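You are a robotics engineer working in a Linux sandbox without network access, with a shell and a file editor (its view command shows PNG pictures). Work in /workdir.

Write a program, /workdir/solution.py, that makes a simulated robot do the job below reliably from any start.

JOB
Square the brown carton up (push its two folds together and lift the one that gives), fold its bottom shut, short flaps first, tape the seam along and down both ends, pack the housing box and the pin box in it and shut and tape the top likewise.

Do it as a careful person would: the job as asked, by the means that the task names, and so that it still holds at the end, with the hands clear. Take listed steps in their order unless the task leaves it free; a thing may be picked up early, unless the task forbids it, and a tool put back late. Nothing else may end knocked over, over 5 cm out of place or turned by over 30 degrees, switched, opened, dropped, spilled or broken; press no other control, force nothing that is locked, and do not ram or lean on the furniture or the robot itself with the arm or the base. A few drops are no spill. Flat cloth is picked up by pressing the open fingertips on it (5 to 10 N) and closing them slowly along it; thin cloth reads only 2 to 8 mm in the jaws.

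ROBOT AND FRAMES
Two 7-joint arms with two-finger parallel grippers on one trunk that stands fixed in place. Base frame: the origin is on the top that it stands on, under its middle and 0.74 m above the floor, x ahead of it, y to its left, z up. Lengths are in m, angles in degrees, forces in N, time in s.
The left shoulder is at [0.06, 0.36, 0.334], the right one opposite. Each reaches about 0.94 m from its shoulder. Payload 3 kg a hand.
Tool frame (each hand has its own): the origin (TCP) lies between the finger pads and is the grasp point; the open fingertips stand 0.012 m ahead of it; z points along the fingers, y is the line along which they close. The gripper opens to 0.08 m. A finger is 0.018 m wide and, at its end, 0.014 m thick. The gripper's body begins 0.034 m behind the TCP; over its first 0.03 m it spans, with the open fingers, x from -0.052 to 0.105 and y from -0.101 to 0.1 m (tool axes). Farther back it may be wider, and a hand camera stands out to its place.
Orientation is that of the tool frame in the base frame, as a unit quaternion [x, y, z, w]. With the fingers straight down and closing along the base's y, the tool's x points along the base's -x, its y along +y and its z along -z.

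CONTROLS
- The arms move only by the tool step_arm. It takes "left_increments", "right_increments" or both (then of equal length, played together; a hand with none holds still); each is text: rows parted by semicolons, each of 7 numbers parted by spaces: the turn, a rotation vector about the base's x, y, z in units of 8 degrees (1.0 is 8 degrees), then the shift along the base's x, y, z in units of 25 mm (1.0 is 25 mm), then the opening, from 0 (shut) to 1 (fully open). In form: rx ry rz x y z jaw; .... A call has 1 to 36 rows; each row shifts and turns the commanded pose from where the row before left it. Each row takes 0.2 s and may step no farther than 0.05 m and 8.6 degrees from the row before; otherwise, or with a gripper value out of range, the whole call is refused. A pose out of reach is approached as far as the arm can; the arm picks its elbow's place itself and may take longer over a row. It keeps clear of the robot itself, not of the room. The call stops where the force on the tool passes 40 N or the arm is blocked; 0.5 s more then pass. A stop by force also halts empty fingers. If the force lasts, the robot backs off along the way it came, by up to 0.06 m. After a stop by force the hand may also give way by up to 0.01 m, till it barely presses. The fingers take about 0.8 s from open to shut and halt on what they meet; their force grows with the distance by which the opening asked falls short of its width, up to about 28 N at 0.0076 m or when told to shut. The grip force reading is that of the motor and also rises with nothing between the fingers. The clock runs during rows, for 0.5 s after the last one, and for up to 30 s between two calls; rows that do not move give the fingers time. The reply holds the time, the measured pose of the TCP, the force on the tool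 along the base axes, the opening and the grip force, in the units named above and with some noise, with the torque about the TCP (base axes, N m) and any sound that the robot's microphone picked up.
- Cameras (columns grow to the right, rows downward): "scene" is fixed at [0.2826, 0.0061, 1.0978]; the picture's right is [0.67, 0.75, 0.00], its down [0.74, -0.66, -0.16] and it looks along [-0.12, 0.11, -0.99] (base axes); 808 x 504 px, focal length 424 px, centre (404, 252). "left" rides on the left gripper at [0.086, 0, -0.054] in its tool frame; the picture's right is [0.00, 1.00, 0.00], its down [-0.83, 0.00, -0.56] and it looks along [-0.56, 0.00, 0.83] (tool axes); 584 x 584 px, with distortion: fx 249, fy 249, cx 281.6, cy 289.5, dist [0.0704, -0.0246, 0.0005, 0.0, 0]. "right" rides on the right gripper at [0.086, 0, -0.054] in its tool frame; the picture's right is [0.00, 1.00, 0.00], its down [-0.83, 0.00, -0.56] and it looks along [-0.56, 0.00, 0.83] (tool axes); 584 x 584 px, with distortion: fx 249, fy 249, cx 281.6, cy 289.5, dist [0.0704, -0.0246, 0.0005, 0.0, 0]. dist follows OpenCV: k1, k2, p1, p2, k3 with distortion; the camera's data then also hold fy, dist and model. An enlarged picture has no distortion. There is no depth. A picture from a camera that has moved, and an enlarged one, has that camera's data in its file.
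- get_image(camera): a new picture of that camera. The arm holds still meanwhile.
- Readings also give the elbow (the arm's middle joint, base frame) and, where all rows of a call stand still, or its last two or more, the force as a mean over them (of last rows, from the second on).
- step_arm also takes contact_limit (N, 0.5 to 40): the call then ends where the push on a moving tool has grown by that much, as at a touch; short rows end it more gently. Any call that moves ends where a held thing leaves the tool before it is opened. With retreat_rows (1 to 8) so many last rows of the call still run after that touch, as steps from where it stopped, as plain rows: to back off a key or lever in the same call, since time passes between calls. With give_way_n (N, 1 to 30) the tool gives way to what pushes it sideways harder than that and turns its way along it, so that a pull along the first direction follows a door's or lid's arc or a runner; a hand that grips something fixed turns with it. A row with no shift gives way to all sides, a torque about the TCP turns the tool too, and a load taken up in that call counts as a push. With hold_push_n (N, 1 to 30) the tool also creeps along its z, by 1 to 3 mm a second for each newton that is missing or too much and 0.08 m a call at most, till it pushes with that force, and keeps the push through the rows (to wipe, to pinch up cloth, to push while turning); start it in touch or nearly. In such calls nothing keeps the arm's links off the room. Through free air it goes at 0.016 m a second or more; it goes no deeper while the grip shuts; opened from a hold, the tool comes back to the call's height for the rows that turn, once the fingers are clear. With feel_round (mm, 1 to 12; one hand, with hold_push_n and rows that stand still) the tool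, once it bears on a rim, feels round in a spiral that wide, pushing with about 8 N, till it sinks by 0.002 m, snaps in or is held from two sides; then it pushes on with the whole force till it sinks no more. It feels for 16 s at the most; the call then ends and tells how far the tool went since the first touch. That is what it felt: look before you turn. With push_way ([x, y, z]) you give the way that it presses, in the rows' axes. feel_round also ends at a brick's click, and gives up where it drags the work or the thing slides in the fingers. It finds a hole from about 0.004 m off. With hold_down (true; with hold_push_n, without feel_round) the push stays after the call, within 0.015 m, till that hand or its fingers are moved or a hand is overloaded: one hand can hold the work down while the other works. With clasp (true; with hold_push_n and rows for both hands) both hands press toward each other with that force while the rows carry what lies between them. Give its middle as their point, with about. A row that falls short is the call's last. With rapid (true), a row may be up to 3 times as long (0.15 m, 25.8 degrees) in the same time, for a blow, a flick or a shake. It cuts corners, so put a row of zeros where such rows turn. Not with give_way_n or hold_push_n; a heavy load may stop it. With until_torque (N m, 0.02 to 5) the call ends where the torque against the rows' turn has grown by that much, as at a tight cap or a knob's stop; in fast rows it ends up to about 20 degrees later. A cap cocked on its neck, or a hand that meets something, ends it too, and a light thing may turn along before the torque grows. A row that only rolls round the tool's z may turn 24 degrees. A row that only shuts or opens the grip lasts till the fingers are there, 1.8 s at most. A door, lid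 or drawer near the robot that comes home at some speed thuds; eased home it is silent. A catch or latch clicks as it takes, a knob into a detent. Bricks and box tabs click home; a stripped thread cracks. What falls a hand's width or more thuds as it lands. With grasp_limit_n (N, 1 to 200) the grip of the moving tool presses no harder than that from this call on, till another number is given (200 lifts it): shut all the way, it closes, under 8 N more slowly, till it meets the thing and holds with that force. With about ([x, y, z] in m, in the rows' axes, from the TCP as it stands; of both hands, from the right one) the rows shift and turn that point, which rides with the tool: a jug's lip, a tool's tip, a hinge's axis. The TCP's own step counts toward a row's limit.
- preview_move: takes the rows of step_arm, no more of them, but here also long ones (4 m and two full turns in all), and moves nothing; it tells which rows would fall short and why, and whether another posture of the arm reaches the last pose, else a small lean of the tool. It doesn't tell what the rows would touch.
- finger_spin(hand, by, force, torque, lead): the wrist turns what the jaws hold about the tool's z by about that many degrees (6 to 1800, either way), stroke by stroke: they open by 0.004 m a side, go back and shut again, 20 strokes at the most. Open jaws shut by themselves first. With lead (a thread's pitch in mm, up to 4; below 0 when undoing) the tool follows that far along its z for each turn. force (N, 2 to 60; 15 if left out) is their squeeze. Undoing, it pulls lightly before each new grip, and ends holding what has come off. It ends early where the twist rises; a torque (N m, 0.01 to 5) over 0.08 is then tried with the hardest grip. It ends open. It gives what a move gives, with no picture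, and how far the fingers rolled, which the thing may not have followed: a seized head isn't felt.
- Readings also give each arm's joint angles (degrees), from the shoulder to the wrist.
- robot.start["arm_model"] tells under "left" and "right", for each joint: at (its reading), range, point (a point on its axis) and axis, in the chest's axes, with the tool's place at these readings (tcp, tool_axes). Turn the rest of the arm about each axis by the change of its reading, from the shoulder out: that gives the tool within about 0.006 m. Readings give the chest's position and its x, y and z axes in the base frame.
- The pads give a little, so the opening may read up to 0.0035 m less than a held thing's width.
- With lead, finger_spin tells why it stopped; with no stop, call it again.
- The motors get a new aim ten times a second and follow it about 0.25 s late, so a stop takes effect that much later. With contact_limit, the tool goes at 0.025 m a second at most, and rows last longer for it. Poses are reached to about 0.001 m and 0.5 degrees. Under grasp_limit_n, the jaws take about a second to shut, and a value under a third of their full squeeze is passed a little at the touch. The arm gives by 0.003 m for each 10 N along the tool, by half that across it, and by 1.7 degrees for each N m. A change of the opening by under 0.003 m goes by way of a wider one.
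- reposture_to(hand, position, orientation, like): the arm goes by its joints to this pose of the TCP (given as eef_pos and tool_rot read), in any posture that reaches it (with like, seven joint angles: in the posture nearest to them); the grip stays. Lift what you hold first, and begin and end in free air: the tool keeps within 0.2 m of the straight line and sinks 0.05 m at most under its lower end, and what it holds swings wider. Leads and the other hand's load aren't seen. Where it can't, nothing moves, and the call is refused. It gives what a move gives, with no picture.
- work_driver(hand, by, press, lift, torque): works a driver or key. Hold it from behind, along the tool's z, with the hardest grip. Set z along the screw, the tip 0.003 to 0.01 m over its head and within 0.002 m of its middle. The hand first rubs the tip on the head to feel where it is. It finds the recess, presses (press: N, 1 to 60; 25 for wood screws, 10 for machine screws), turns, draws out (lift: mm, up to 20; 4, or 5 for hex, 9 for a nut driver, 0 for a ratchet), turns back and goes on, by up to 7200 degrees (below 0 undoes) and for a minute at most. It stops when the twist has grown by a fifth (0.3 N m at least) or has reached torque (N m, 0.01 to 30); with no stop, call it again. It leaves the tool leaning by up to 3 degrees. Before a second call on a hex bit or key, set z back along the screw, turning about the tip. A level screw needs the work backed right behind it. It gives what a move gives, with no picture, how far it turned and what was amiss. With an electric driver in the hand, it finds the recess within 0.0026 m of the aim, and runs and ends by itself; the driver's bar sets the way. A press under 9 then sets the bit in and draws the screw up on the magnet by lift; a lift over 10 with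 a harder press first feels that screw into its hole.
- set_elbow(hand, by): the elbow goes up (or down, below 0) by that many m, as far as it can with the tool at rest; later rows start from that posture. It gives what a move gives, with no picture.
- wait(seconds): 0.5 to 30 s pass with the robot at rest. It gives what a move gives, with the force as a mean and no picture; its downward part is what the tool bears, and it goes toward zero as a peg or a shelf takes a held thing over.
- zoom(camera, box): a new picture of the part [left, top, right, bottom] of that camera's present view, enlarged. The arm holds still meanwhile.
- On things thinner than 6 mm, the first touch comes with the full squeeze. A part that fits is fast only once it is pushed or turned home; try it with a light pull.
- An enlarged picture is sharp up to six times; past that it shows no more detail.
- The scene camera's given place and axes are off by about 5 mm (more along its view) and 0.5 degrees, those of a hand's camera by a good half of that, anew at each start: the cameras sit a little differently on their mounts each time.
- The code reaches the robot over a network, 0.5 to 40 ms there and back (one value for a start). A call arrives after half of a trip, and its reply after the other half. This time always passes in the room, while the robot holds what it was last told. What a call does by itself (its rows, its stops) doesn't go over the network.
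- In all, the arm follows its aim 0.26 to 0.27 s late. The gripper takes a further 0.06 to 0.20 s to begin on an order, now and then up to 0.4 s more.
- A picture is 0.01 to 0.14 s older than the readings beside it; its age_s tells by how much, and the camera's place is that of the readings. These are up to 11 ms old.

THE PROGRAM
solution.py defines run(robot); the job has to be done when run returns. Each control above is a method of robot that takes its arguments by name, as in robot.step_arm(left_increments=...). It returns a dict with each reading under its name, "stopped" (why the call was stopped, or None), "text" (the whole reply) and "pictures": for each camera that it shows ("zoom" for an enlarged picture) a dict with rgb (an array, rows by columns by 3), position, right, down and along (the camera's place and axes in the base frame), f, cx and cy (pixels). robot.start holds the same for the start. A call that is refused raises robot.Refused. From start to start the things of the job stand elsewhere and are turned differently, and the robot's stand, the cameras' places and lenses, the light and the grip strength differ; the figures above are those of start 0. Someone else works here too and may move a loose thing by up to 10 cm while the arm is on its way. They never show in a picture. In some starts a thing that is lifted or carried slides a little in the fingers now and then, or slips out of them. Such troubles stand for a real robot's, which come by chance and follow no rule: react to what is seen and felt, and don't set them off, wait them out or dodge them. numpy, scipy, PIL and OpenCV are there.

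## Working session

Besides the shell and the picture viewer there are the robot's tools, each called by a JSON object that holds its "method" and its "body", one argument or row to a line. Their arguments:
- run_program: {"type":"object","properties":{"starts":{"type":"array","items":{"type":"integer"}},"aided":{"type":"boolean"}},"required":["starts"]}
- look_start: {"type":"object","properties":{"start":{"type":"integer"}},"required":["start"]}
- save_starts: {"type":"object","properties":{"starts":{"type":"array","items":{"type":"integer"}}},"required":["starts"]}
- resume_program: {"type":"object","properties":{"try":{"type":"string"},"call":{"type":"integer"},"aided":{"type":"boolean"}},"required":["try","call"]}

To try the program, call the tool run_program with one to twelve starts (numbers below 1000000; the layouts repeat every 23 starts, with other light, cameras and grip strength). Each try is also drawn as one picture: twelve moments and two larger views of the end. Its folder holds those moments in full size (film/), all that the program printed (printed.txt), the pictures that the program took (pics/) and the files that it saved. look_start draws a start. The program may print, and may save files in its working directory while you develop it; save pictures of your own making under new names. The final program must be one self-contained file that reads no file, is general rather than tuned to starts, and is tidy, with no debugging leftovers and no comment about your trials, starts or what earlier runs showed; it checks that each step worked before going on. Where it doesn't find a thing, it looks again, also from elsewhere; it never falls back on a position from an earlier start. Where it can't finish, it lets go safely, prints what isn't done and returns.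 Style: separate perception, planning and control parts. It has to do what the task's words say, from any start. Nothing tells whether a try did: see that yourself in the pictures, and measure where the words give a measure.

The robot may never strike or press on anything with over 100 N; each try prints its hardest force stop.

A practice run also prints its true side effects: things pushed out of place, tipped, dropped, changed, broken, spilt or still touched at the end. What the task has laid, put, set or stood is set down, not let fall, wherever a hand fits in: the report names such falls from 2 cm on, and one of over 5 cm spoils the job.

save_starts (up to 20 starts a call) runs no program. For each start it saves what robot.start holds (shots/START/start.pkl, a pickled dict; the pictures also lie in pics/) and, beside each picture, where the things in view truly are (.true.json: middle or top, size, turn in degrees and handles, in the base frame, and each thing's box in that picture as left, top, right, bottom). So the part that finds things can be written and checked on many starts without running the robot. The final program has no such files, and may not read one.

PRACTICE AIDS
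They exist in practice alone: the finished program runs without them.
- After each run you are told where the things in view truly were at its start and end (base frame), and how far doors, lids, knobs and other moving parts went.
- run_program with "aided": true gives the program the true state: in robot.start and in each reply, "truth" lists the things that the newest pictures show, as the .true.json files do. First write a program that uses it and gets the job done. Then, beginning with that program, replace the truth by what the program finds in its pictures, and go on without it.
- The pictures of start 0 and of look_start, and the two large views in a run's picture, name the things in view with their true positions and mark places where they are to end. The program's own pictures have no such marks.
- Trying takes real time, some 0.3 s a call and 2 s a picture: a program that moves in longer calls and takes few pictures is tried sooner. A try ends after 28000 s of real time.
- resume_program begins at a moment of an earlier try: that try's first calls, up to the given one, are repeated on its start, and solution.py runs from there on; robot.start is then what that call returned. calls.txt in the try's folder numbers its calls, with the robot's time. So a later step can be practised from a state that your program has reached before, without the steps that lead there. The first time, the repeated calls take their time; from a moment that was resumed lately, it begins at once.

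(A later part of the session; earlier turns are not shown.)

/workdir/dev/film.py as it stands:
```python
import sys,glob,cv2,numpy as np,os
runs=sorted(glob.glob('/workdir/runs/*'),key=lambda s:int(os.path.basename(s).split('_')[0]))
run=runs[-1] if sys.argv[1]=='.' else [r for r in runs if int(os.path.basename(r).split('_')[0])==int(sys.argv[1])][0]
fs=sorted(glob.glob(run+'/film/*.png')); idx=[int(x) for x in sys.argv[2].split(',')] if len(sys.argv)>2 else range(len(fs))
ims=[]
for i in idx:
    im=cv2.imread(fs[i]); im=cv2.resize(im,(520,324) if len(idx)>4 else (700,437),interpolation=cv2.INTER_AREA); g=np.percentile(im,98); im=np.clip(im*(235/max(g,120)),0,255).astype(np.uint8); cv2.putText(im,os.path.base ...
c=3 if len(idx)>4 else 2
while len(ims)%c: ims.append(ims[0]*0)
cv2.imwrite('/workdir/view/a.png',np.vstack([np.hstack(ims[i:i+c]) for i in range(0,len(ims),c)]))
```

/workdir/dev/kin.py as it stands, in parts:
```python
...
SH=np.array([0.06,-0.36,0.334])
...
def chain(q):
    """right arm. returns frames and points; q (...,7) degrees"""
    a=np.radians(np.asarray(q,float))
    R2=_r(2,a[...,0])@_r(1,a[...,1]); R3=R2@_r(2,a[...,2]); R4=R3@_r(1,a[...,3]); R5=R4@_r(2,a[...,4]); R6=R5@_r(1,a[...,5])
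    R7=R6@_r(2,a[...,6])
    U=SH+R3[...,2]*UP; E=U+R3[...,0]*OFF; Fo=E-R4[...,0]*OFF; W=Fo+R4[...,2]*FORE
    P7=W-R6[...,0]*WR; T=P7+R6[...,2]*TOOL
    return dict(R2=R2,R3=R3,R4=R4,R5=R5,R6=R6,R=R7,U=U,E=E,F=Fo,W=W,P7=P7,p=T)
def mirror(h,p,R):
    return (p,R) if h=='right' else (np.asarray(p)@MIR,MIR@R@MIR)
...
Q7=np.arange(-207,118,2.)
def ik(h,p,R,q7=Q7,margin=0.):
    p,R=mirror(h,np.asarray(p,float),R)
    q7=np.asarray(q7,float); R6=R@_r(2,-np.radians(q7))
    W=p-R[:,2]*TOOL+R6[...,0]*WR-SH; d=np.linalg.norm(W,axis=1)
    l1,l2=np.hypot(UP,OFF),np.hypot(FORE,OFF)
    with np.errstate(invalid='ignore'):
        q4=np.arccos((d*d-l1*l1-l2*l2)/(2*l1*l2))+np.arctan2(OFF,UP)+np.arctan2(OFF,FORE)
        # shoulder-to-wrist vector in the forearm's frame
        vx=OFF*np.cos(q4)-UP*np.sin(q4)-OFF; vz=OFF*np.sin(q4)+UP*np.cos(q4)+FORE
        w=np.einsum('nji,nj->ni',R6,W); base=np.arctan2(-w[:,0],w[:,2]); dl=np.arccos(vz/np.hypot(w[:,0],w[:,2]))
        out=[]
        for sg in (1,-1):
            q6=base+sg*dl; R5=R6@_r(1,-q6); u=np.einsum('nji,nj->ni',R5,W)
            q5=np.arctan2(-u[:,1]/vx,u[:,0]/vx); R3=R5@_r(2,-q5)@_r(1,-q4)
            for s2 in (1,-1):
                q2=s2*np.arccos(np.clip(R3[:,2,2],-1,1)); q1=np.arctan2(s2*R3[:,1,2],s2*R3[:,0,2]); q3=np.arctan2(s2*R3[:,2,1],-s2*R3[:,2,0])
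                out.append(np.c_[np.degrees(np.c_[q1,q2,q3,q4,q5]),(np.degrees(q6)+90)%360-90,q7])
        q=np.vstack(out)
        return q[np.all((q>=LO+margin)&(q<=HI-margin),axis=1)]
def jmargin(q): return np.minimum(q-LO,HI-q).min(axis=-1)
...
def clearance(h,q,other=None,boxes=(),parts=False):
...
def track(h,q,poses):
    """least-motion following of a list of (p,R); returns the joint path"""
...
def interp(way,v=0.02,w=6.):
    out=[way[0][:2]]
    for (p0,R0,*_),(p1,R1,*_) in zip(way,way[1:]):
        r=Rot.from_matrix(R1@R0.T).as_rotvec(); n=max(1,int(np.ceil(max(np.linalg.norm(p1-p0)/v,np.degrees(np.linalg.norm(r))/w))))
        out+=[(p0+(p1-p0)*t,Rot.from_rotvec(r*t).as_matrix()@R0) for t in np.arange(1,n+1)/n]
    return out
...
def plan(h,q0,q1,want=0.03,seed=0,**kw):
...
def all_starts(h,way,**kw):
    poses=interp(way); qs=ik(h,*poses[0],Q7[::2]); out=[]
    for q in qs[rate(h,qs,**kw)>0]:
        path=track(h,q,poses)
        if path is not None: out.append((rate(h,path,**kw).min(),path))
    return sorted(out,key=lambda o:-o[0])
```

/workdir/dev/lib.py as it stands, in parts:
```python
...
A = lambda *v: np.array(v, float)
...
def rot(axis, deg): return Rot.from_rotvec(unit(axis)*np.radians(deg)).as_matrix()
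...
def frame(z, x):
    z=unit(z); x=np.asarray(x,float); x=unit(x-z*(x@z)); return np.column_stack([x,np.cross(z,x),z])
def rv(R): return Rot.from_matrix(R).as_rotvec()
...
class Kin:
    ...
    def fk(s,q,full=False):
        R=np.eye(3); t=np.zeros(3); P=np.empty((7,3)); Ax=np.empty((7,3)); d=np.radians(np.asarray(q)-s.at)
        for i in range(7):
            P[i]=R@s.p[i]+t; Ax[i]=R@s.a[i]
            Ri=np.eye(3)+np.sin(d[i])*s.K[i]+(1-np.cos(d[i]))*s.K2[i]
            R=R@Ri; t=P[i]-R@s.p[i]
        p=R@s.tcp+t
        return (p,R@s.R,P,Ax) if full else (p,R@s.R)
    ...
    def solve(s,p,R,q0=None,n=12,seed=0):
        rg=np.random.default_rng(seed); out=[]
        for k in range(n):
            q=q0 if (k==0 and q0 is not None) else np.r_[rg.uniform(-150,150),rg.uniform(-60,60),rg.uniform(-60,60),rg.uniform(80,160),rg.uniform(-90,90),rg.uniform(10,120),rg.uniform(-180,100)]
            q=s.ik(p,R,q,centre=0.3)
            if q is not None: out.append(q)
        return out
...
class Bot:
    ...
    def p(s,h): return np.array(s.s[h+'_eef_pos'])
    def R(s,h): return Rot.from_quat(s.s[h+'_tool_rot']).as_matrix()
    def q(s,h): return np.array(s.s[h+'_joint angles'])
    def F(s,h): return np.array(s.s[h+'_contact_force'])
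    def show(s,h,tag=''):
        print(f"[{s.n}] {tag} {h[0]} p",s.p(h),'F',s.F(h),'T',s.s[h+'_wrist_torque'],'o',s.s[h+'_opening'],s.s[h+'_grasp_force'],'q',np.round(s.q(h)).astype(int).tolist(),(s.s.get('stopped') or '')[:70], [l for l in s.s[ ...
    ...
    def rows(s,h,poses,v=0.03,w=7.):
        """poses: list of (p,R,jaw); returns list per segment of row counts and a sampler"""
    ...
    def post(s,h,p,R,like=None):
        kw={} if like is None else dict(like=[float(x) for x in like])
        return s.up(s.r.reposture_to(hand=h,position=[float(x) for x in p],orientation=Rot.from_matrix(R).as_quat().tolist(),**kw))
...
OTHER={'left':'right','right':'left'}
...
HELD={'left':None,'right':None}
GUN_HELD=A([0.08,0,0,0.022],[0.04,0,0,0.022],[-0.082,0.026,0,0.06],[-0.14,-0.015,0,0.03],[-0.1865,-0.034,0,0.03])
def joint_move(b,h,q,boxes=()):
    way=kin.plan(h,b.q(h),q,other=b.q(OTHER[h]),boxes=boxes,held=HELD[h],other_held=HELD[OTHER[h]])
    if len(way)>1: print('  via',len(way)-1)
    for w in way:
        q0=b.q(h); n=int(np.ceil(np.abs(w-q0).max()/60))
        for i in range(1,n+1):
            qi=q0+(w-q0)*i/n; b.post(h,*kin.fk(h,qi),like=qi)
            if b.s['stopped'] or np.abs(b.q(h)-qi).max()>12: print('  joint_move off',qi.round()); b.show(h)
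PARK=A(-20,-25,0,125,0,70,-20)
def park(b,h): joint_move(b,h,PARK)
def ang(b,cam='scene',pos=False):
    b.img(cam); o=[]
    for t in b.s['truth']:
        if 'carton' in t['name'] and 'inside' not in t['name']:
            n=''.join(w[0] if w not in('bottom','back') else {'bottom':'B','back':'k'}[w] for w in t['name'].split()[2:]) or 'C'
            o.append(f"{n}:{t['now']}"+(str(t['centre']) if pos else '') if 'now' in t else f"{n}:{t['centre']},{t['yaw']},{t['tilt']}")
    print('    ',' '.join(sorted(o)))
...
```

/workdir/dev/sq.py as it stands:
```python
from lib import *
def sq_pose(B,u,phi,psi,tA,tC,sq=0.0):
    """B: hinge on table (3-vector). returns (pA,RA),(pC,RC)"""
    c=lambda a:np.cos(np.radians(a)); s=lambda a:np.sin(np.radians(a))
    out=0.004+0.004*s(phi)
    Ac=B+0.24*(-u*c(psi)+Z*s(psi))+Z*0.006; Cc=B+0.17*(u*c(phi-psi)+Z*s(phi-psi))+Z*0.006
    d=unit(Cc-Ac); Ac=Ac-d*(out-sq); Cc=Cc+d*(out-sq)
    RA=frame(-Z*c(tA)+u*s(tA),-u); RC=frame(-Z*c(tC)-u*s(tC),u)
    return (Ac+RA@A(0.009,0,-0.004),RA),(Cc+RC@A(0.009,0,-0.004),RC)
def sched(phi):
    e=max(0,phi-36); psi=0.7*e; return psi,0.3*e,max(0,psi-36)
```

```bash
cd /workdir; cat >> dev/lib.py <<'E'
class Duo:
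    """tracks the commanded poses"""
    def __init__(s,b): s.b=b; s.sync()
    def sync(s,hs=('left','right')):
        if not hasattr(s,'c'): s.c={}
        for h in hs: s.c[h]=(s.b.p(h),s.b.R(h))
    def go(s,left=None,right=None,v=0.02,w=5.,settle=1,**kw):
        b=s.b; W={h:([x] if isinstance(x,tuple) else x) for h,x in (('left',left),('right',right)) if x is not None}
        cur={h:(*s.c[h],b.jaw[h]) for h in W}; rows={h:[] for h in W}
        for i in range(max(len(x) for x in W.values())):
            nx={}
            for h in W:
                t=W[h][i] if i<len(W[h]) else cur[h]
                nx[h]=(cur[h][0] if t[0] is None else np.asarray(t[0],float),cur[h][1] if t[1] is None else t[1],t[2] if len(t)>2 and t[2] is not None else cur[h][2])
            n=max(1,*[int(np.ceil(max(np.linalg.norm(nx[h][0]-cur[h][0])/v,np.degrees(np.linalg.norm(rv(nx[h][1]@cur[h][1].T)))/w)-1e-6)) for h in W])
            for h in W: rows[h]+=[np.r_[np.degrees(rv(nx[h][1]@cur[h][1].T))/8/n,(nx[h][0]-cur[h][0])/0.025/n,nx[h][2]]]*n
            cur=nx
        for h in W: rows[h]+=[np.r_[np.zeros(6),cur[h][2]]]*settle; b.jaw[h]=cur[h][2]; s.c[h]=cur[h][:2]
        for a in range(0,len(rows[h]),36):
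            r=b.up(b.r.step_arm(**{h+'_increments':'; '.join(' '.join(f'{x:.5f}' for x in row) for row in rows[h][a:a+36]) for h in W},**kw))
            if r['stopped']: s.sync(W); break
        return r
    def mv(s,h,p=None,R=None,jaw=None,**kw): return s.go(**{h:(p,R,jaw)},**kw)
    def rel(s,h,d,jaw=None,**kw): return s.mv(h,s.c[h][0]+d,None,jaw,**kw)
    def begin(s,h,way,boxes=()):
        o=kin.all_starts(h,way,other=s.b.q(OTHER[h]),boxes=boxes); q0=s.b.q(h)
        o=sorted(o,key=lambda t:-min(t[0],0.6)+0.0003*np.abs(t[1][0]-q0).sum())
        print('begin',h,[(round(float(r),2),p[0].round().astype(int).tolist()) for r,p in o[:1]])
        joint_move(s.b,h,o[0][1][0],boxes); s.sync([h]); return o[0][1]
    def brief(s,tag=''):
        b=s.b; print(f'[{b.n}]',tag,*[f"{h[0]} F{b.F(h).round(1)} e{((b.p(h)-s.c[h][0])*1000).round(0)} q{b.q(h).round().astype(int).tolist()}" for h in ('left','right')],(b.s.get('stopped') or '')[:60])
def up(w,d): return (w[0]+Z*d,)+tuple(w[1:])
E
cat > solution.py <<'E'
import sys; sys.path.insert(0,'/workdir/dev')
from sq import *
def sched(phi):
    e=max(0,phi-36); return 0.62*e,0.38*e,0.2*e
def run(robot):
    b=Bot(robot); d=Duo(b)
    u0=A(0.4226,0.9063,0); B0=A(0.234,-0.046,0)+0.12*u0; B1=A(0.27,0.035,0)
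    def P(B,u,f,s): 
        w=sq_pose(B,u,f,*sched(f),sq=s); return [(w[i][0]+Z*0.004,w[i][1]) for i in (0,1)]
    o=P(B0,u0,0,-0.02); i_=P(B0,u0,0,0.006); e=P(B1,Y,0,0.006); e2=P(B1,Y,0,-0.02)
    d.go(left=(b.p('left')+Z*0.05,None,1),right=(b.p('right')+Z*0.05,None,1))
    park(b,'left')
    for k,h in enumerate(('right','left')): d.begin(h,[up(o[k],0.05),o[k],i_[k],e[k],e2[k],up(e2[k],0.05)])
    d.go(o[1],o[0]); d.go(i_[1],i_[0],v=0.005,settle=3); d.brief()
    d.go(e[1],e[0],v=0.008,w=3,settle=3); d.brief(); ang(b)
    d.go([e2[1],up(e2[1],0.05)],[e2[0],up(e2[0],0.05)])
    W=[P(B1,Y,f,0) for f in range(0,131,10)]
    for k,h in enumerate(('right','left')): d.begin(h,[up(e2[k],0.05),e2[k]]+[w[k] for w in W])
    d.go(e2[1],e2[0]); d.brief('ready')
    for f,s in ((0,0.006),(0,0.011),(4,0.011),(10,0.01),(20,0.007),(30,0.004),(40,0.002),(50,0),(60,0),(75,0),(90,0)):
        w=P(B1,Y,f,s); d.go(w[1],w[0],v=0.005,settle=3); d.brief(f)
        if f in(10,40,60,90): ang(b)
E
```

```text
(no output)
```

{"method": "resume_program", "body": {
  "try": "007_start0",
  "call": 22,
  "aided": true
}}

```text
start 0: the program crashed; ended at 53 s after 4 calls; force stops 0; side effects: none; picture: runs/020_start0/film.png
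truly, at the start (base frame, m): housing box middle [0.196, -0.172, 0.015], turned -57.0 degrees; brown carton inside top [0.16, 0.165, 0.089], turned 90.0 degrees; pin box middle [0.043, -0.122, 0.02], turned -80.0 degrees; brown carton back bottom flap middle [0.209, 0.335, 0.012], turned to 0.0 degrees (shut 90.0, open 0.0)
truly, at the end (base frame, m): housing box middle [0.15, 0.78, 0.015], turned 0.0 degrees; brown carton inside top [0.274, -0.064, 0.089], turned 65.0 degrees; pin box middle [0.041, -0.141, 0.02], turned -92.0 degrees; brown carton left wall middle [0.219, -0.078, 0.009], turned to 2.0 degrees (shut 90.0, open 0.0); brown carton front bottom flap middle [0.319, -0.085, 0.002], turned to 0.0 degrees (shut 90.0, open 0.0); brown carton left bottom flap middle [0.301, -0.115, 0.008], turned to 0.3 degrees (shut 90.0, open 0.0); brown carton left top flap middle [0.137, -0.04, 0.009], turned to 0.1 degrees (shut 90.0, open 0.0); brown carton front top flap middle [0.148, -0.007, 0.002], turned to 0.0 degrees (shut 90.0, open 0.0); brown carton back wall middle [0.304, 0.109, 0.012], turned to 178.0 degrees (shut 90.0, open 0.0); brown carton back bottom flap middle [0.39, 0.07, 0.012], turned to 0.0 degrees (shut 90.0, open 0.0); brown carton back top flap middle [0.219, 0.148, 0.012], turned to 0.0 degrees (shut 90.0, open 0.0); brown carton right wall middle [0.319, 0.141, 0.005], turned to 2.0 degrees (shut 90.0, open 0.0); brown carton right bottom flap middle [0.401, 0.103, 0.005], turned to -0.0 degrees (shut 90.0, open 0.0)
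truly, parts that move: brown carton back bottom flap turns from 90 (shut) to 0 (open) degrees: 0 at the start, 0 to 0 on the way, 0 at the end; brown carton left wall turns from 90 (shut) to 0 (open) degrees: 2 at the start, 2 to 2 on the way, 2 at the end; brown carton left bottom flap turns from 90 (shut) to 0 (open) degrees: 0.3 at the start, 0.3 to 0.3 on the way, 0.3 at the end; brown carton front bottom flap turns from 90 (shut) to 0 (open) degrees: 0 at the start, 0 to 0 on the way, 0 at the end; brown carton left top flap turns from 90 (shut) to 0 (open) degrees: 0.1 at the start, 0.1 to 0.1 on the way, 0.1 at the end; brown carton front top flap turns from 90 (shut) to 0 (open) degrees: 0 at the start, 0 to 0 on the way, 0 at the end; brown carton back wall turns from 90 (shut) to 0 (open) degrees: 178 at the start, 178 to 178 on the way, 178 at the end; brown carton back top flap turns from 90 (shut) to 0 (open) degrees: 0 at the start, 0 to 0 on the way, 0 at the end
begin right [(0.52, [35, 11, 34, 161, 150, -12, -147])]
Traceback (most recent call last):
  File "solution.py", line 13, in run
    for k,h in enumerate(('right','left')): d.begin(h,[up(o[k],0.05),o[k],i_[k],e[k],e2[k],up(e2[k],0.05)])
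                                            ~~~~~~~^^^^^^^^^^^^^^^^^^^^^^^^^^^^^^^^^^^^^^^^^^^^^^^^^^^^^^^^
  File "/workdir/dev/lib.py", line 230, in begin
    joint_move(s.b,h,o[0][1][0],boxes); s.sync([h]); return o[0][1]
    ~~~~~~~~~~^^^^^^^^^^^^^^^^^^^^^^^^
  File "/workdir/dev/lib.py", line 168, in joint_move
    qi=q0+(w-q0)*i/n; b.post(h,*kin.fk(h,qi),like=qi)
                      ~~~~~~^^^^^^^^^^^^^^^^^^^^^^^^^
  File "/workdir/dev/lib.py", line 106, in post
    return s.up(s.r.reposture_to(hand=h,position=[float(x) for x in p],orientation=Rot.from_matrix(R).as_quat().tolist(),**kw))
                ~~~~~~~~~~~~~~~~^^^^^^^^^^^^^^^^^^^^^^^^^^^^^^^^^^^^^^^^^^^^^^^^^^^^^^^^^^^^^^^^^^^^^^^^^^^^^^^^^^^^^^^^^^^^^^
Refused: it found no way there; nothing moved
```

```bash
cd /workdir; python3 - <<'E'
s=open('dev/lib.py').read()
i=s.index('def joint_move('); j=s.index('PARK=')
s=s[:i]+'''def joint_move(b,h,q,boxes=()):
  for seed in range(5):
    way=kin.plan(h,b.q(h),q,other=b.q(OTHER[h]),boxes=boxes,held=HELD[h],other_held=HELD[OTHER[h]],seed=seed,want=0.03+0.005*seed)
    if way is None: print('  no plan'); continue
    if len(way)>1: print('  via',len(way)-1)
    try:
      for w in way:
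        q0=b.q(h); n=int(np.ceil(np.abs(w-q0).max()/(60 if seed==0 else 30)))
        for i in range(1,n+1):
            qi=q0+(w-q0)*i/n; b.post(h,*kin.fk(h,qi),like=qi)
            if b.s['stopped'] or np.abs(b.q(h)-qi).max()>12: print('  joint_move off',qi.round()); b.show(h)
      return
    except b.r.Refused as e:
        P=b.q(h)+(qi-b.q(h))*np.linspace(0,1,12)[:,None]; p=kin.fk(h,P)[0]
        print('  refused',h,b.q(h).round(),qi.round(),{k:round(float(v.min()),3) for k,v in kin.clearance(h,P,other=b.q(OTHER[h]),parts=True).items()},'z',p[:,2].round(2),p[-1])
'''+s[j:]
open('dev/lib.py','w').write(s)
E
```

```text
(no output)
```

{"method": "resume_program", "body": {
  "try": "007_start0",
  "call": 22,
  "aided": true
}}

```text
start 0: the program ran to its end; ended at 96 s after 35 calls; force stops 0; side effects: dp carton right is still touched; dp carton left bottom is still touched; picture: runs/021_start0/film.png
truly, at the start (base frame, m): housing box middle [0.196, -0.172, 0.015], turned -57.0 degrees; brown carton inside top [0.16, 0.165, 0.089], turned 90.0 degrees; pin box middle [0.043, -0.122, 0.02], turned -80.0 degrees; brown carton back bottom flap middle [0.209, 0.335, 0.012], turned to 0.0 degrees (shut 90.0, open 0.0)
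truly, at the end (base frame, m): brown carton middle [0.256, -0.074, 0.039], turned 85.0 degrees; housing box middle [0.15, 0.78, 0.015], turned 0.0 degrees; pin box middle [0.03, -0.179, 0.02], turned -117.0 degrees; brown carton left wall middle [0.249, -0.137, 0.145], turned to 69.6 degrees (shut 90.0, open 0.0); brown carton right wall middle [0.269, 0.094, 0.071], turned to 69.6 degrees (shut 90.0, open 0.0); brown carton left bottom flap middle [0.339, -0.143, 0.146], turned to 2.1 degrees (shut 90.0, open 0.0); brown carton back wall middle [0.262, 0.031, 0.177], turned to 110.4 degrees (shut 90.0, open 0.0); brown carton right bottom flap middle [0.359, 0.087, 0.073], turned to -0.0 degrees (shut 90.0, open 0.0); brown carton left top flap middle [0.159, -0.13, 0.143], turned to 0.3 degrees (shut 90.0, open 0.0); brown carton front bottom flap middle [0.35, -0.082, 0.041], turned to -0.6 degrees (shut 90.0, open 0.0); brown carton back top flap middle [0.168, 0.038, 0.175], turned to 0.0 degrees (shut 90.0, open 0.0); brown carton back bottom flap middle [0.355, 0.023, 0.179], turned to 0.0 degrees (shut 90.0, open 0.0); brown carton front top flap middle [0.163, -0.067, 0.037], turned to 0.4 degrees (shut 90.0, open 0.0)
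truly, parts that move: brown carton back bottom flap turns from 90 (shut) to 0 (open) degrees: 0 at the start, 0 to 0 on the way, 0 at the end; brown carton left wall turns from 90 (shut) to 0 (open) degrees: 2 at the start, 2 to 69.6 on the way, 69.6 at the end; brown carton left bottom flap turns from 90 (shut) to 0 (open) degrees: 0.3 at the start, 0.3 to 2.1 on the way, 2.1 at the end; brown carton front bottom flap turns from 90 (shut) to 0 (open) degrees: 0 at the start, -0.6 to 0 on the way, -0.6 at the end; brown carton left top flap turns from 90 (shut) to 0 (open) degrees: 0.1 at the start, 0.1 to 0.3 on the way, 0.3 at the end; brown carton front top flap turns from 90 (shut) to 0 (open) degrees: 0 at the start, 0 to 0.4 on the way, 0.4 at the end; brown carton back wall turns from 90 (shut) to 0 (open) degrees: 178 at the start, 110.4 to 178 on the way, 110.4 at the end; brown carton back top flap turns from 90 (shut) to 0 (open) degrees: 0 at the start, 0 to 0 on the way, 0 at the end
53] 
     C:[0.25, -0.09, 0.002],85.0,0 fBf:-0.2 ftf:0.0 kBf:0.0 ktf:0.0 kw:178.0 lBf:0.5 ltf:0.3 lw:2.0 rBf:-0.0 rw:2.0
begin right [(0.4, [-14, 18, 59, 160, 123, -19, -171])]
begin left [(0.24, [68, 17, -51, 158, -132, -17, 61])]
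[15] ready l F[ 0.2 -0.3  0.3] e[ 0. -0. -1.] q[21, 20, -8, 159, -120, -3, 44] r F[ 1.2  0.  -0.7] e[-1.  1.  1.] q[40, 20, 8, 160, 116, -2, -159] 
[16] 0 l F[-3.   9.6  2. ] e[-1.  3.  0.] q[30, 21, -12, 158, -116, -5, 44] r F[ 1.2 -9.6  0.4] e[ 1. -4.  0.] q[36, 21, 15, 158, 113, -6, -152] 
[17] 0 l F[-4.  22.4  3.5] e[-2.  6.  0.] q[33, 21, -14, 158, -115, -5, 43] r F[  4.7 -21.4   1.7] e[ 1. -8.  1.] q[35, 21, 17, 158, 112, -7, -150] 
[18] 4 l F[-3.9 21.3  1.1] e[-3.  6. -1.] q[47, 20, -27, 159, -110, -9, 40] r F[  5.  -22.1  -0.2] e[ 1. -8.  0.] q[35, 21, 17, 158, 112, -7, -150] 
[19] 10 l F[-3.7 17.3  1.2] e[-2.  5. -1.] q[70, 22, -49, 159, -112, -17, 45] r F[  3.2 -16.7   0.2] e[ 2. -7. -0.] q[35, 21, 17, 158, 112, -6, -150] 
     C:[0.25, -0.086, 0.002],86.0,0 fBf:-0.3 ftf:0.0 kBf:0.0 ktf:0.0 kw:168.7 lBf:1.0 ltf:0.3 lw:11.3 rBf:-0.0 rw:11.3
[21] 20 l F[-3.1  7.7  1.8] e[-1.  3.  1.] q[87, 22, -64, 156, -124, -23, 60] r F[ 2.4 -8.7 -0.5] e[ 1. -3.  0.] q[36, 21, 15, 158, 112, -6, -151] 
[22] 30 l F[-2.1  5.5  0.2] e[-0.  1.  0.] q[99, 21, -73, 154, -132, -28, 73] r F[ 1.9 -5.1  0.1] e[ 1. -1. -0.] q[38, 21, 14, 158, 113, -5, -152] 
[23] 40 l F[-0.8  3.7  0.6] e[0. 1. 0.] q[107, 21, -80, 152, -136, -31, 78] r F[ 1.1 -2.9 -2. ] e[ 1. -1. -0.] q[32, 18, 18, 160, 109, -5, -149] 
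     C:[0.25, -0.087, 0.012],86.0,2 fBf:-0.6 ftf:0.0 kBf:0.0 ktf:0.0 kw:143.9 lBf:2.1 ltf:0.3 lw:36.1 rBf:-0.0 rw:36.1
[25] 50 l F[-0.3  3.   0.9] e[-1.  1.  0.] q[110, 18, -83, 153, -137, -31, 79] r F[ 0.1 -2.5 -1.3] e[ 1. -2. -0.] q[19, 9, 31, 169, 91, -1, -131] 
[26] 60 l F[-0.1  2.3 -0.5] e[-1. -0.  0.] q[113, 17, -86, 152, -137, -31, 80] r F[ 1.  -2.5 -0.5] e[ 0. -0. -0.] q[-2, -3, 52, 174, 81, 8, -120] 
     C:[0.255, -0.081, 0.033],84.0,12 fBf:-0.6 ftf:0.2 kBf:0.0 ktf:0.0 kw:123.3 lBf:2.1 ltf:0.3 lw:56.7 rBf:-0.0 rw:56.7
[28] 75 l F[-1.7  2.5  0. ] e[-0.  9. -8.] q[114, 16, -86, 152, -137, -31, 80] r F[ 0.7 -1.5 -1.2] e[  2. -10. -30.] q[-29, -23, 84, 174, 90, 28, -122] 
[29] 90 l F[-0.5  2.3  0.1] e[  0.  14. -11.] q[116, 14, -88, 152, -137, -31, 80] r F[ 0.4 -2.  -0.7] e[  5. -21. -55.] q[-27, -31, 82, 174, 91, 37, -121] 
     C:[0.256, -0.074, 0.039],85.0,17 fBf:-0.6 ftf:0.4 kBf:0.0 ktf:0.0 kw:110.4 lBf:2.1 ltf:0.3 lw:69.6 rBf:-0.0 rw:69.6
```

```bash
cd /workdir; cat > dev/t.py <<'E'
import sys; sys.path.insert(0,'/workdir/dev')
from sq import *
def sched(phi):
    e=max(0,phi-36); return 0.62*e,0.38*e,0.2*e
B1=A(0.27,0.035,0)
def P(B,u,f,s): 
    w=sq_pose(B,u,f,*sched(f),sq=s); return [(w[i][0]+Z*0.004,w[i][1]) for i in (0,1)]
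def dls(h,q,poses,lam=0.02,wr=1.0,Wt=np.ones(7)):
    q=np.array(q,float)
    for p,R in poses:
        p,R=kin.mirror(h,p,R)
        for it in range(20):
            pc,Rc,J=kin.jac(q); e=np.r_[p-pc,wr*rv(R@Rc.T)]; J=J*np.r_[1,1,1,wr,wr,wr][:,None]*Wt
            if np.linalg.norm(e)<1e-4: break
            q=np.clip(q+np.degrees(Wt*(J.T@np.linalg.solve(J@J.T+lam**2*np.eye(6),e))),kin.LO,kin.HI)
    return q
seq=((0,0.011),(4,0.011),(10,0.01),(20,0.007),(30,0.004),(40,0.002),(50,0),(60,0),(75,0))
for k,h,q0 in ((0,'right',[35, 21, 17, 158, 112, -7, -150]),(1,'left',[33, 21, -14, 158, -115, -5, 43])):
    q=A(*q0); qt=q
    for a,b_ in zip(seq,seq[1:]):
        ps=kin.interp([P(B1,Y,*a)[k],P(B1,Y,*b_)[k]],v=0.003,w=1)
        q=dls(h,q,ps); qt=kin.track(h,qt,ps[1:])[-1]; print(h,b_[0],q.round(),qt.round())
E
time python3 dev/t.py
```

```text
right 4 [  39.   21.   14.  157.  113.   -5. -151.] [  38.   21.   14.  157.  113.   -6. -152.]
right 10 [  39.   21.   14.  158.  113.   -5. -151.] [  39.   21.   14.  158.  113.   -5. -152.]
right 20 [  40.   21.   12.  158.  114.   -5. -152.] [  40.   21.   12.  158.  114.   -5. -152.]
right 30 [  41.   21.   11.  158.  115.   -4. -154.] [  41.   21.   10.  158.  115.   -4. -154.]
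right 40 [  36.   18.   15.  160.  111.   -4. -151.] [  36.   18.   15.  160.  111.   -4. -151.]
right 50 [  26.    8.   24.  168.   93.    0. -133.] [  30.    8.   21.  168.   93.    1. -132.]Traceback (most recent call last):
  File "/workdir/dev/t.py", line 22, in <module>
    q=dls(h,q,ps); qt=kin.track(h,qt,ps[1:])[-1]; print(h,b_[0],q.round(),qt.round())
                      ~~~~~~~~~~~~~~~~~~~~~~^^^^
TypeError: 'NoneType' object is not subscriptable

real	0m0.406s
user	0m0.499s
sys	0m0.045s
```

```bash
cd /workdir; tail -9 runs/021_start0/calls.txt; cat > solution.py <<'E'
import sys; sys.path.insert(0,'/workdir/dev')
from sq import *
def sched(phi):
    e=max(0,phi-36); return 0.62*e,0.38*e,0.2*e
def run(robot):
    b=Bot(robot); d=Duo(b); B1=A(0.27,0.035,0)
    def P(B,u,f,s): 
        w=sq_pose(B,u,f,*sched(f),sq=s); return [(w[i][0]+Z*0.004,w[i][1]) for i in (0,1)]
    for f in (60,55,50,45,40,35,30,20):
        w=P(B1,Y,f,0); d.go(w[1],w[0],v=0.005,settle=6); d.brief(f)
        ang(b)
E
python3 dev/film.py . 9,11
```

```text
44 86.8 s step_arm
45 88.9 s step_arm
46 88.9 s get_image
47 91.0 s step_arm
48 93.4 s step_arm
49 93.4 s get_image
50 94.4 s step_arm
51 95.9 s step_arm
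52 95.9 s get_image
```

View /workdir/view/a.png

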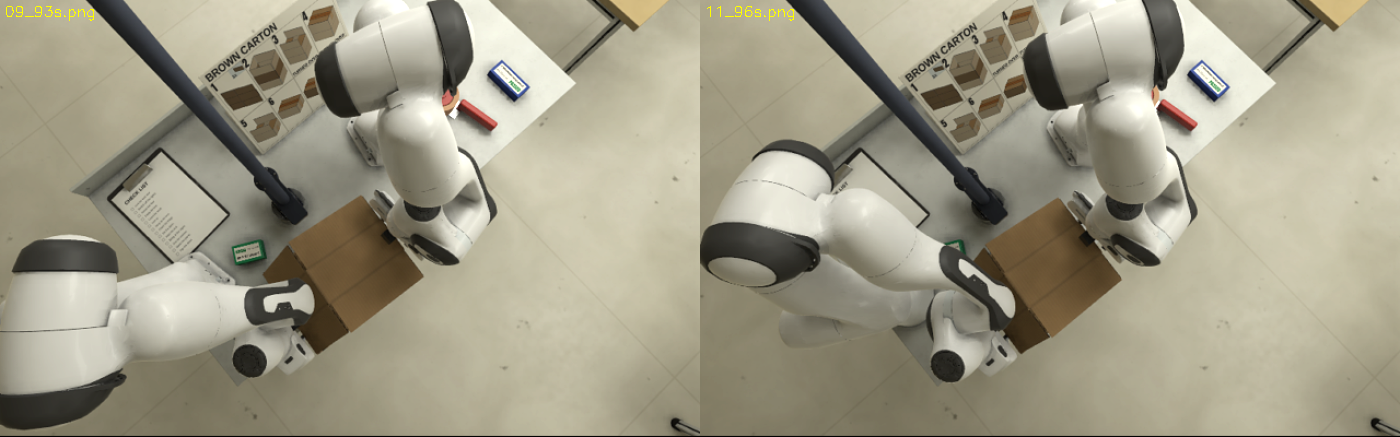

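{"method": "resume_program", "body": {
  "try": "021_start0",
  "call": 52,
  "aided": true
}}

```text
start 0: the program ran to its end; ended at 115 s after 16 calls; force stops 0; side effects: none; picture: runs/022_start0/film.png
truly, at the start (base frame, m): housing box middle [0.196, -0.172, 0.015], turned -57.0 degrees; brown carton inside top [0.16, 0.165, 0.089], turned 90.0 degrees; pin box middle [0.043, -0.122, 0.02], turned -80.0 degrees; brown carton back bottom flap middle [0.209, 0.335, 0.012], turned to 0.0 degrees (shut 90.0, open 0.0)
truly, at the end (base frame, m): brown carton middle [0.22, -0.078, 0.002], turned 106.0 degrees; housing box middle [0.15, 0.78, 0.015], turned 0.0 degrees; brown carton inside top [0.262, -0.065, 0.089], turned 106.0 degrees; brown carton right bottom flap middle [0.249, 0.143, 0.021], turned to -0.1 degrees (shut 90.0, open 0.0); brown carton back bottom flap middle [0.263, 0.108, 0.044], turned to 0.1 degrees (shut 90.0, open 0.0); brown carton left wall middle [0.23, -0.114, 0.025], turned to 12.9 degrees (shut 90.0, open 0.0); brown carton left bottom flap middle [0.317, -0.088, 0.024], turned to 1.4 degrees (shut 90.0, open 0.0); brown carton left top flap middle [0.144, -0.139, 0.024], turned to 0.2 degrees (shut 90.0, open 0.0); brown carton right wall middle [0.163, 0.118, 0.021], turned to 12.9 degrees (shut 90.0, open 0.0); brown carton back wall middle [0.173, 0.081, 0.044], turned to 167.1 degrees (shut 90.0, open 0.0); brown carton front bottom flap middle [0.31, -0.051, 0.002], turned to -0.7 degrees (shut 90.0, open 0.0); brown carton front top flap middle [0.13, -0.104, 0.002], turned to 0.5 degrees (shut 90.0, open 0.0); brown carton back top flap middle [0.083, 0.055, 0.043], turned to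 0.1 degrees (shut 90.0, open 0.0); red tape gun middle [0.086, 0.586, 0.029], turned -170.0 degrees
truly, parts that move: brown carton back bottom flap turns from 90 (shut) to 0 (open) degrees: 0 at the start, 0 to 0.1 on the way, 0.1 at the end; brown carton left wall turns from 90 (shut) to 0 (open) degrees: 2 at the start, 2 to 69.8 on the way, 12.9 at the end; brown carton left bottom flap turns from 90 (shut) to 0 (open) degrees: 0.3 at the start, 0.3 to 2.2 on the way, 1.4 at the end; brown carton front bottom flap turns from 90 (shut) to 0 (open) degrees: 0 at the start, -0.7 to 0 on the way, -0.7 at the end; brown carton left top flap turns from 90 (shut) to 0 (open) degrees: 0.1 at the start, 0.1 to 0.3 on the way, 0.2 at the end; brown carton front top flap turns from 90 (shut) to 0 (open) degrees: 0 at the start, 0 to 0.7 on the way, 0.5 at the end; brown carton back wall turns from 90 (shut) to 0 (open) degrees: 178 at the start, 110.2 to 178 on the way, 167.1 at the end; brown carton back top flap turns from 90 (shut) to 0 (open) degrees: 0 at the start, 0 to 0.1 on the way, 0.1 at the end
[1] 60 l F[-0.4  2.4  0. ] e[-0.  0. -1.] q[112, 16, -85, 153, -136, -31, 79] r F[ 1.1 -2.  -0.4] e[-1.  0.  0.] q[-33, -28, 90, 173, 94, 33, -123] 
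     C:[0.254, -0.08, 0.033],84.0,12 fBf:-0.6 ftf:0.5 kBf:0.0 ktf:0.0 kw:122.0 lBf:2.2 ltf:0.3 lw:58.0 rBf:-0.0 rw:58.0
[3] 55 l F[-0.2  1.2  0.2] e[-0. -0. -1.] q[111, 17, -84, 153, -136, -31, 78] r F[ 1.  -1.1 -0.3] e[-0.  1. -0.] q[-40, -29, 99, 172, 96, 32, -124] 
     C:[0.254, -0.081, 0.026],84.0,9 fBf:-0.6 ftf:0.5 kBf:0.0 ktf:0.0 kw:126.6 lBf:2.0 ltf:0.3 lw:53.4 rBf:-0.0 rw:53.4
[5] 50 l F[ 0.   1.  -0.5] e[-1.  0. -1.] q[109, 18, -83, 153, -136, -31, 78] r F[ 0.4 -0.4 -0.7] e[0. 0. 0.] q[-46, -32, 106, 170, 99, 33, -125] 
     C:[0.254, -0.083, 0.02],84.0,6 fBf:-0.6 ftf:0.5 kBf:0.0 ktf:0.0 kw:132.6 lBf:1.6 ltf:0.3 lw:47.4 rBf:-0.0 rw:47.4
[7] 45 l F[ 0.1  0.  -0.6] e[-0. -0. -1.] q[108, 20, -81, 153, -135, -31, 78] r F[0.4 0.4 0. ] e[0. 1. 1.] q[-50, -35, 112, 169, 101, 34, -125] 
     C:[0.255, -0.091, 0.002],87.0,0 fBf:-0.6 ftf:0.7 kBf:0.1 ktf:0.0 kw:163.8 lBf:1.4 ltf:0.2 lw:16.2 rBf:-0.0 rw:16.2
[9] 40 l F[-0.3 -0.4  0.3] e[-0.  0. -0.] q[107, 20, -80, 153, -135, -31, 77] r F[ 1.3 -0.4 -0.3] e[-0.  0.  0.] q[-53, -38, 118, 167, 103, 35, -125] 
     C:[0.255, -0.091, 0.002],87.0,0 fBf:-0.6 ftf:0.7 kBf:0.1 ktf:0.0 kw:163.8 lBf:1.4 ltf:0.2 lw:16.2 rBf:-0.0 rw:16.2
[11] 35 l F[-0.6 -0.3  0. ] e[ 0.  0. -1.] q[105, 22, -78, 153, -134, -30, 76] r F[-0.3 -0.7  0.8] e[-0.  1.  0.] q[-55, -41, 121, 166, 104, 36, -124] 
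     C:[0.22, -0.078, 0.002],106.0,0 fBf:-0.7 kBf:0.1 ktf:0.1 kw:167.1 lBf:1.4 ltf:0.2 lw:12.9 rBf:-0.1 rw:12.9
[13] 30 l F[-0.2 -0.1  0. ] e[-0.  0.  0.] q[100, 21, -74, 154, -132, -28, 72] r F[-0.7  0.2  0.1] e[-0.  0. -0.] q[-55, -41, 121, 166, 104, 36, -124] 
     C:[0.22, -0.078, 0.002],106.0,0 fBf:-0.7 kBf:0.1 ktf:0.1 kw:167.1 lBf:1.4 ltf:0.2 lw:12.9 rBf:-0.1 rw:12.9
[15] 20 l F[ 0.1 -0.3  0.5] e[ 0. -1. -0.] q[85, 21, -63, 157, -124, -22, 60] r F[-0.2 -0.5  0.4] e[-1.  1.  0.] q[-55, -41, 121, 166, 104, 35, -123] 
     C:[0.22, -0.078, 0.002],106.0,0 fBf:-0.7 kBf:0.1 ktf:0.1 kw:167.1 lBf:1.4 ltf:0.2 lw:12.9 rBf:-0.1 rw:12.9
```

```bash
cd /workdir
cat >> dev/kin.py <<'E'
def jacs(q):
    c=chain(q); ax=np.stack([np.broadcast_to(Z,c['p'].shape),c['R2'][...,1],c['R3'][...,2],c['R4'][...,1],c['R5'][...,2],c['R6'][...,1],c['R'][...,2]],-2)
    S=np.broadcast_to(SH,c['p'].shape); P=np.stack([S,S,S,c['E'],c['W'],c['W'],c['P7']],-2)
    return c['p'],c['R'],np.concatenate([np.cross(ax,c['p'][...,None,:]-P),ax*0.3],-1).swapaxes(-1,-2)
def follow(h,qs,poses):
    """least-motion tracking for many start postures at once. returns paths (n,m,7), errors (n,m)"""
    q=np.array(qs,float); out=[]; err=[]
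    for p,R in poses:
        p,R=mirror(h,p,R)
        for it in range(2):
            pc,Rc,J=jacs(q); D=R@Rc.swapaxes(-1,-2)
            e=np.concatenate([p-pc,0.15*np.stack([D[:,2,1]-D[:,1,2],D[:,0,2]-D[:,2,0],D[:,1,0]-D[:,0,1]],-1)],-1)
            dq=np.degrees(np.einsum('nji,nj->ni',J,np.linalg.solve(J@J.swapaxes(-1,-2)+2e-5*np.eye(6),e[...,None])[...,0]))
            q=q+dq/np.maximum(1,np.abs(dq).max(1,keepdims=True)/8)
        out.append(q); err.append(np.linalg.norm(e,axis=1))
    return np.stack(out,1),np.stack(err,1)
def judge(h,way,step=3,qs=None,extra=None,**kw):
    """for each start posture: score (1 = roomy), path, parts"""
    poses=interp(way,0.008,2.5)
    if qs is None:
        qs=ik(h,*poses[0],Q7[::step],2)
        if len(qs): qs=qs[clearance(h,qs,**kw)>0]
    if not len(qs): return []
    P,E=follow(h,qs,poses); S=P[:,::2]
    sv=np.linalg.svd(jacs(S)[2],compute_uv=False)[...,-1].min(1)
    parts=np.c_[jmargin(P).min(1)/20,clearance(h,S,**kw).min(1)/0.04,(sv-0.005)/0.025,1.5-E.max(1)/0.004]
    if extra: parts=np.c_[parts,extra(S)]
    sc=parts.min(1); return [(float(sc[i]),P[i],parts[i]) for i in np.argsort(-sc)]
def say(o): return 'none' if not o else f"{o[0][0]:.2f} {o[0][2].round(1)} {o[0][1][0].round().astype(int).tolist()} -> {o[0][1][-1].round().astype(int).tolist()}"
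E
python3 - <<'E'
s=open('/workdir/dev/lib.py').read()
s=s.replace("o=kin.all_starts(h,way,other","o=kin.judge(h,way,other").replace("for r,p in o[:1]])","for r,p,_ in o[:1]])")
open('/workdir/dev/lib.py','w').write(s)
E
cat > dev/t.py <<'E'
import sys; sys.path.insert(0,'/workdir/dev')
from sq import *
c=lambda a:np.cos(np.radians(a)); s=lambda a:np.sin(np.radians(a))
def wayC(x,yA,tx0,tx1,ty,f1,mode):
    W=[]
    for f in range(0,131,10):
        C=A(x,yA+0.24+0.17*c(f),0.008+0.17*s(f)); k=np.clip((f-10)/f1,0,1)
        R0=frame(-Z,Y) if mode==0 else frame(-Z,-X)
        R=rot(Y,tx0+(tx1-tx0)*k)@rot(X,ty*k)@R0
        W.append((C+R@(A(0.009,0,0) if mode==0 else A(0,0,0))+(Y*0.014 if mode else 0),R))
    return W
for x,yA in ((0.2,-0.205),(0.2,-0.24),(0.235,-0.205),(0.235,-0.24)):
  print(x,yA,'A',kin.say(kin.judge('right',[(A(x,yA-0.03,0.06),frame(-Z,-Y)),(A(x,yA-0.03,0.014),frame(-Z,-Y)),(A(x,yA,0.014),frame(-Z,-Y))])))
  for tx0,tx1,ty,f1,mode in ((0,0,35,60,0),(15,15,30,60,0),(15,15,30,30,0),(20,20,20,40,1),(30,30,10,40,1)):
    print('  ',tx0,tx1,ty,f1,mode,kin.say(kin.judge('left',wayC(x,yA,tx0,tx1,ty,f1,mode))))
E
time python3 dev/t.py
```

```text
0.2 -0.205 A 0.49 [0.5 1.  0.7 1.2] [59, 9, -28, 164, -152, -9, 93] -> [34, 20, -2, 160, -141, -1, 84]
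   0 0 35 60 0 -1.20 [-1.  -1.2  0.9  0.5] [139, 37, -54, 171, 115, 32, -117] -> [141, 51, -72, 119, 32, 83, -43]
   15 15 30 60 0 -0.24 [-0.2  1.6  1.2  0.9] [39, 15, 16, 171, 69, 9, -105] -> [46, 21, 25, 121, -5, 73, -18]
   15 15 30 30 0 -0.22 [-0.2  1.6  1.2 -0.1] [39, 15, 16, 171, 69, 9, -105] -> [49, 20, 22, 122, -4, 73, -19]
   20 20 20 40 1 -0.14 [-0.1  1.8  1.7  1.1] [39, 14, 10, 172, 58, 15, -9] -> [49, 15, 20, 129, 6, 63, 61]
   30 30 10 40 1 0.23 [0.2 1.4 1.4 1.2] [-74, -30, 126, 165, 72, 50, -21] -> [-50, -35, 111, 129, 52, 79, 25]
0.2 -0.24 A 0.25 [0.3 0.3 0.6 1. ] [19, 7, 26, 167, 155, -7, -201] -> [53, 19, -1, 161, 156, 0, -194]
   0 0 35 60 0 -0.93 [ 0.  -0.9  3.9  1.3] [-60, 65, 61, 171, -114, 61, 21] -> [15, 59, 74, 109, -50, 99, 22]
   15 15 30 60 0 -0.03 [-0.   1.9  1.4  1.1] [27, 16, 28, 171, 52, 6, -87] -> [41, 28, 33, 114, -10, 76, -14]
   15 15 30 30 0 -0.01 [-0.   1.9  1.3  0.2] [37, 16, 21, 169, 60, 8, -93] -> [52, 25, 21, 114, -4, 76, -18]
   20 20 20 40 1 0.06 [0.1 1.8 1.9 1.2] [44, 14, 9, 169, 56, 17, -3] -> [55, 19, 15, 122, 6, 65, 62]
   30 30 10 40 1 0.50 [0.5 0.5 4.9 1.4] [-59, 65, 59, 161, -75, 56, 81] -> [-9, 65, 78, 124, -41, 71, 95]
0.235 -0.205 A 0.70 [0.7 1.5 1.  1.3] [16, 12, 30, 159, 150, -12, -195] -> [45, 22, 8, 154, 145, -5, -183]
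   0 0 35 60 0 -1.02 [-0.1 -1.   1.   0.9] [-53, -36, 127, 168, 109, 30, -123] -> [-43, -53, 108, 117, 33, 83, -47]
   15 15 30 60 0 -0.02 [-0.   0.1  0.9  0.9] [-15, 21, 30, 171, -48, 9, -27] -> [-66, -30, 131, 118, 21, 78, -43]
   15 15 30 30 0 -0.01 [-0.   1.9  1.5  0.1] [41, 15, 6, 169, 56, 11, -99] -> [59, 21, 9, 119, -2, 74, -25]
   20 20 20 40 1 0.13 [0.1 0.2 0.8 1. ] [-35, 27, 44, 168, -52, 20, 63] -> [6, 31, 59, 125, -18, 67, 76]
   30 30 10 40 1 0.63 [0.6 0.8 5.7 1.4] [-73, 75, 63, 159, -79, 71, 75] -> [-17, 73, 82, 126, -48, 78, 95]
0.235 -0.24 A 0.54 [0.5 0.8 0.7 1.1] [47, 10, -31, 163, -149, -10, 75] -> [20, 20, -1, 160, -138, -1, 66]
   0 0 35 60 0 -0.13 [-0.1  0.7  0.4  0.5] [70, 23, -35, 171, -51, -17, -3] -> [57, 26, 17, 111, -17, 79, -7]
   15 15 30 60 0 0.24 [0.3 0.2 1.8 1.3] [-28, 30, 44, 165, -65, 18, -9] -> [17, 42, 57, 110, -28, 83, -3]
   15 15 30 30 0 0.24 [0.3 0.2 1.8 1.2] [-28, 30, 44, 165, -65, 18, -9] -> [17, 43, 58, 110, -29, 84, -3]
   20 20 20 40 1 0.42 [0.4 0.4 3.3 1.4] [-48, 46, 57, 162, -72, 36, 81] -> [4, 47, 68, 117, -32, 75, 88]
   30 30 10 40 1 0.74 [0.7 1.2 5.9 1.4] [-69, 84, 63, 156, -81, 77, 81] -> [-12, 82, 85, 118, -54, 85, 100]
real	0m1.688s
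user	0m1.667s
sys	0m0.143s
```

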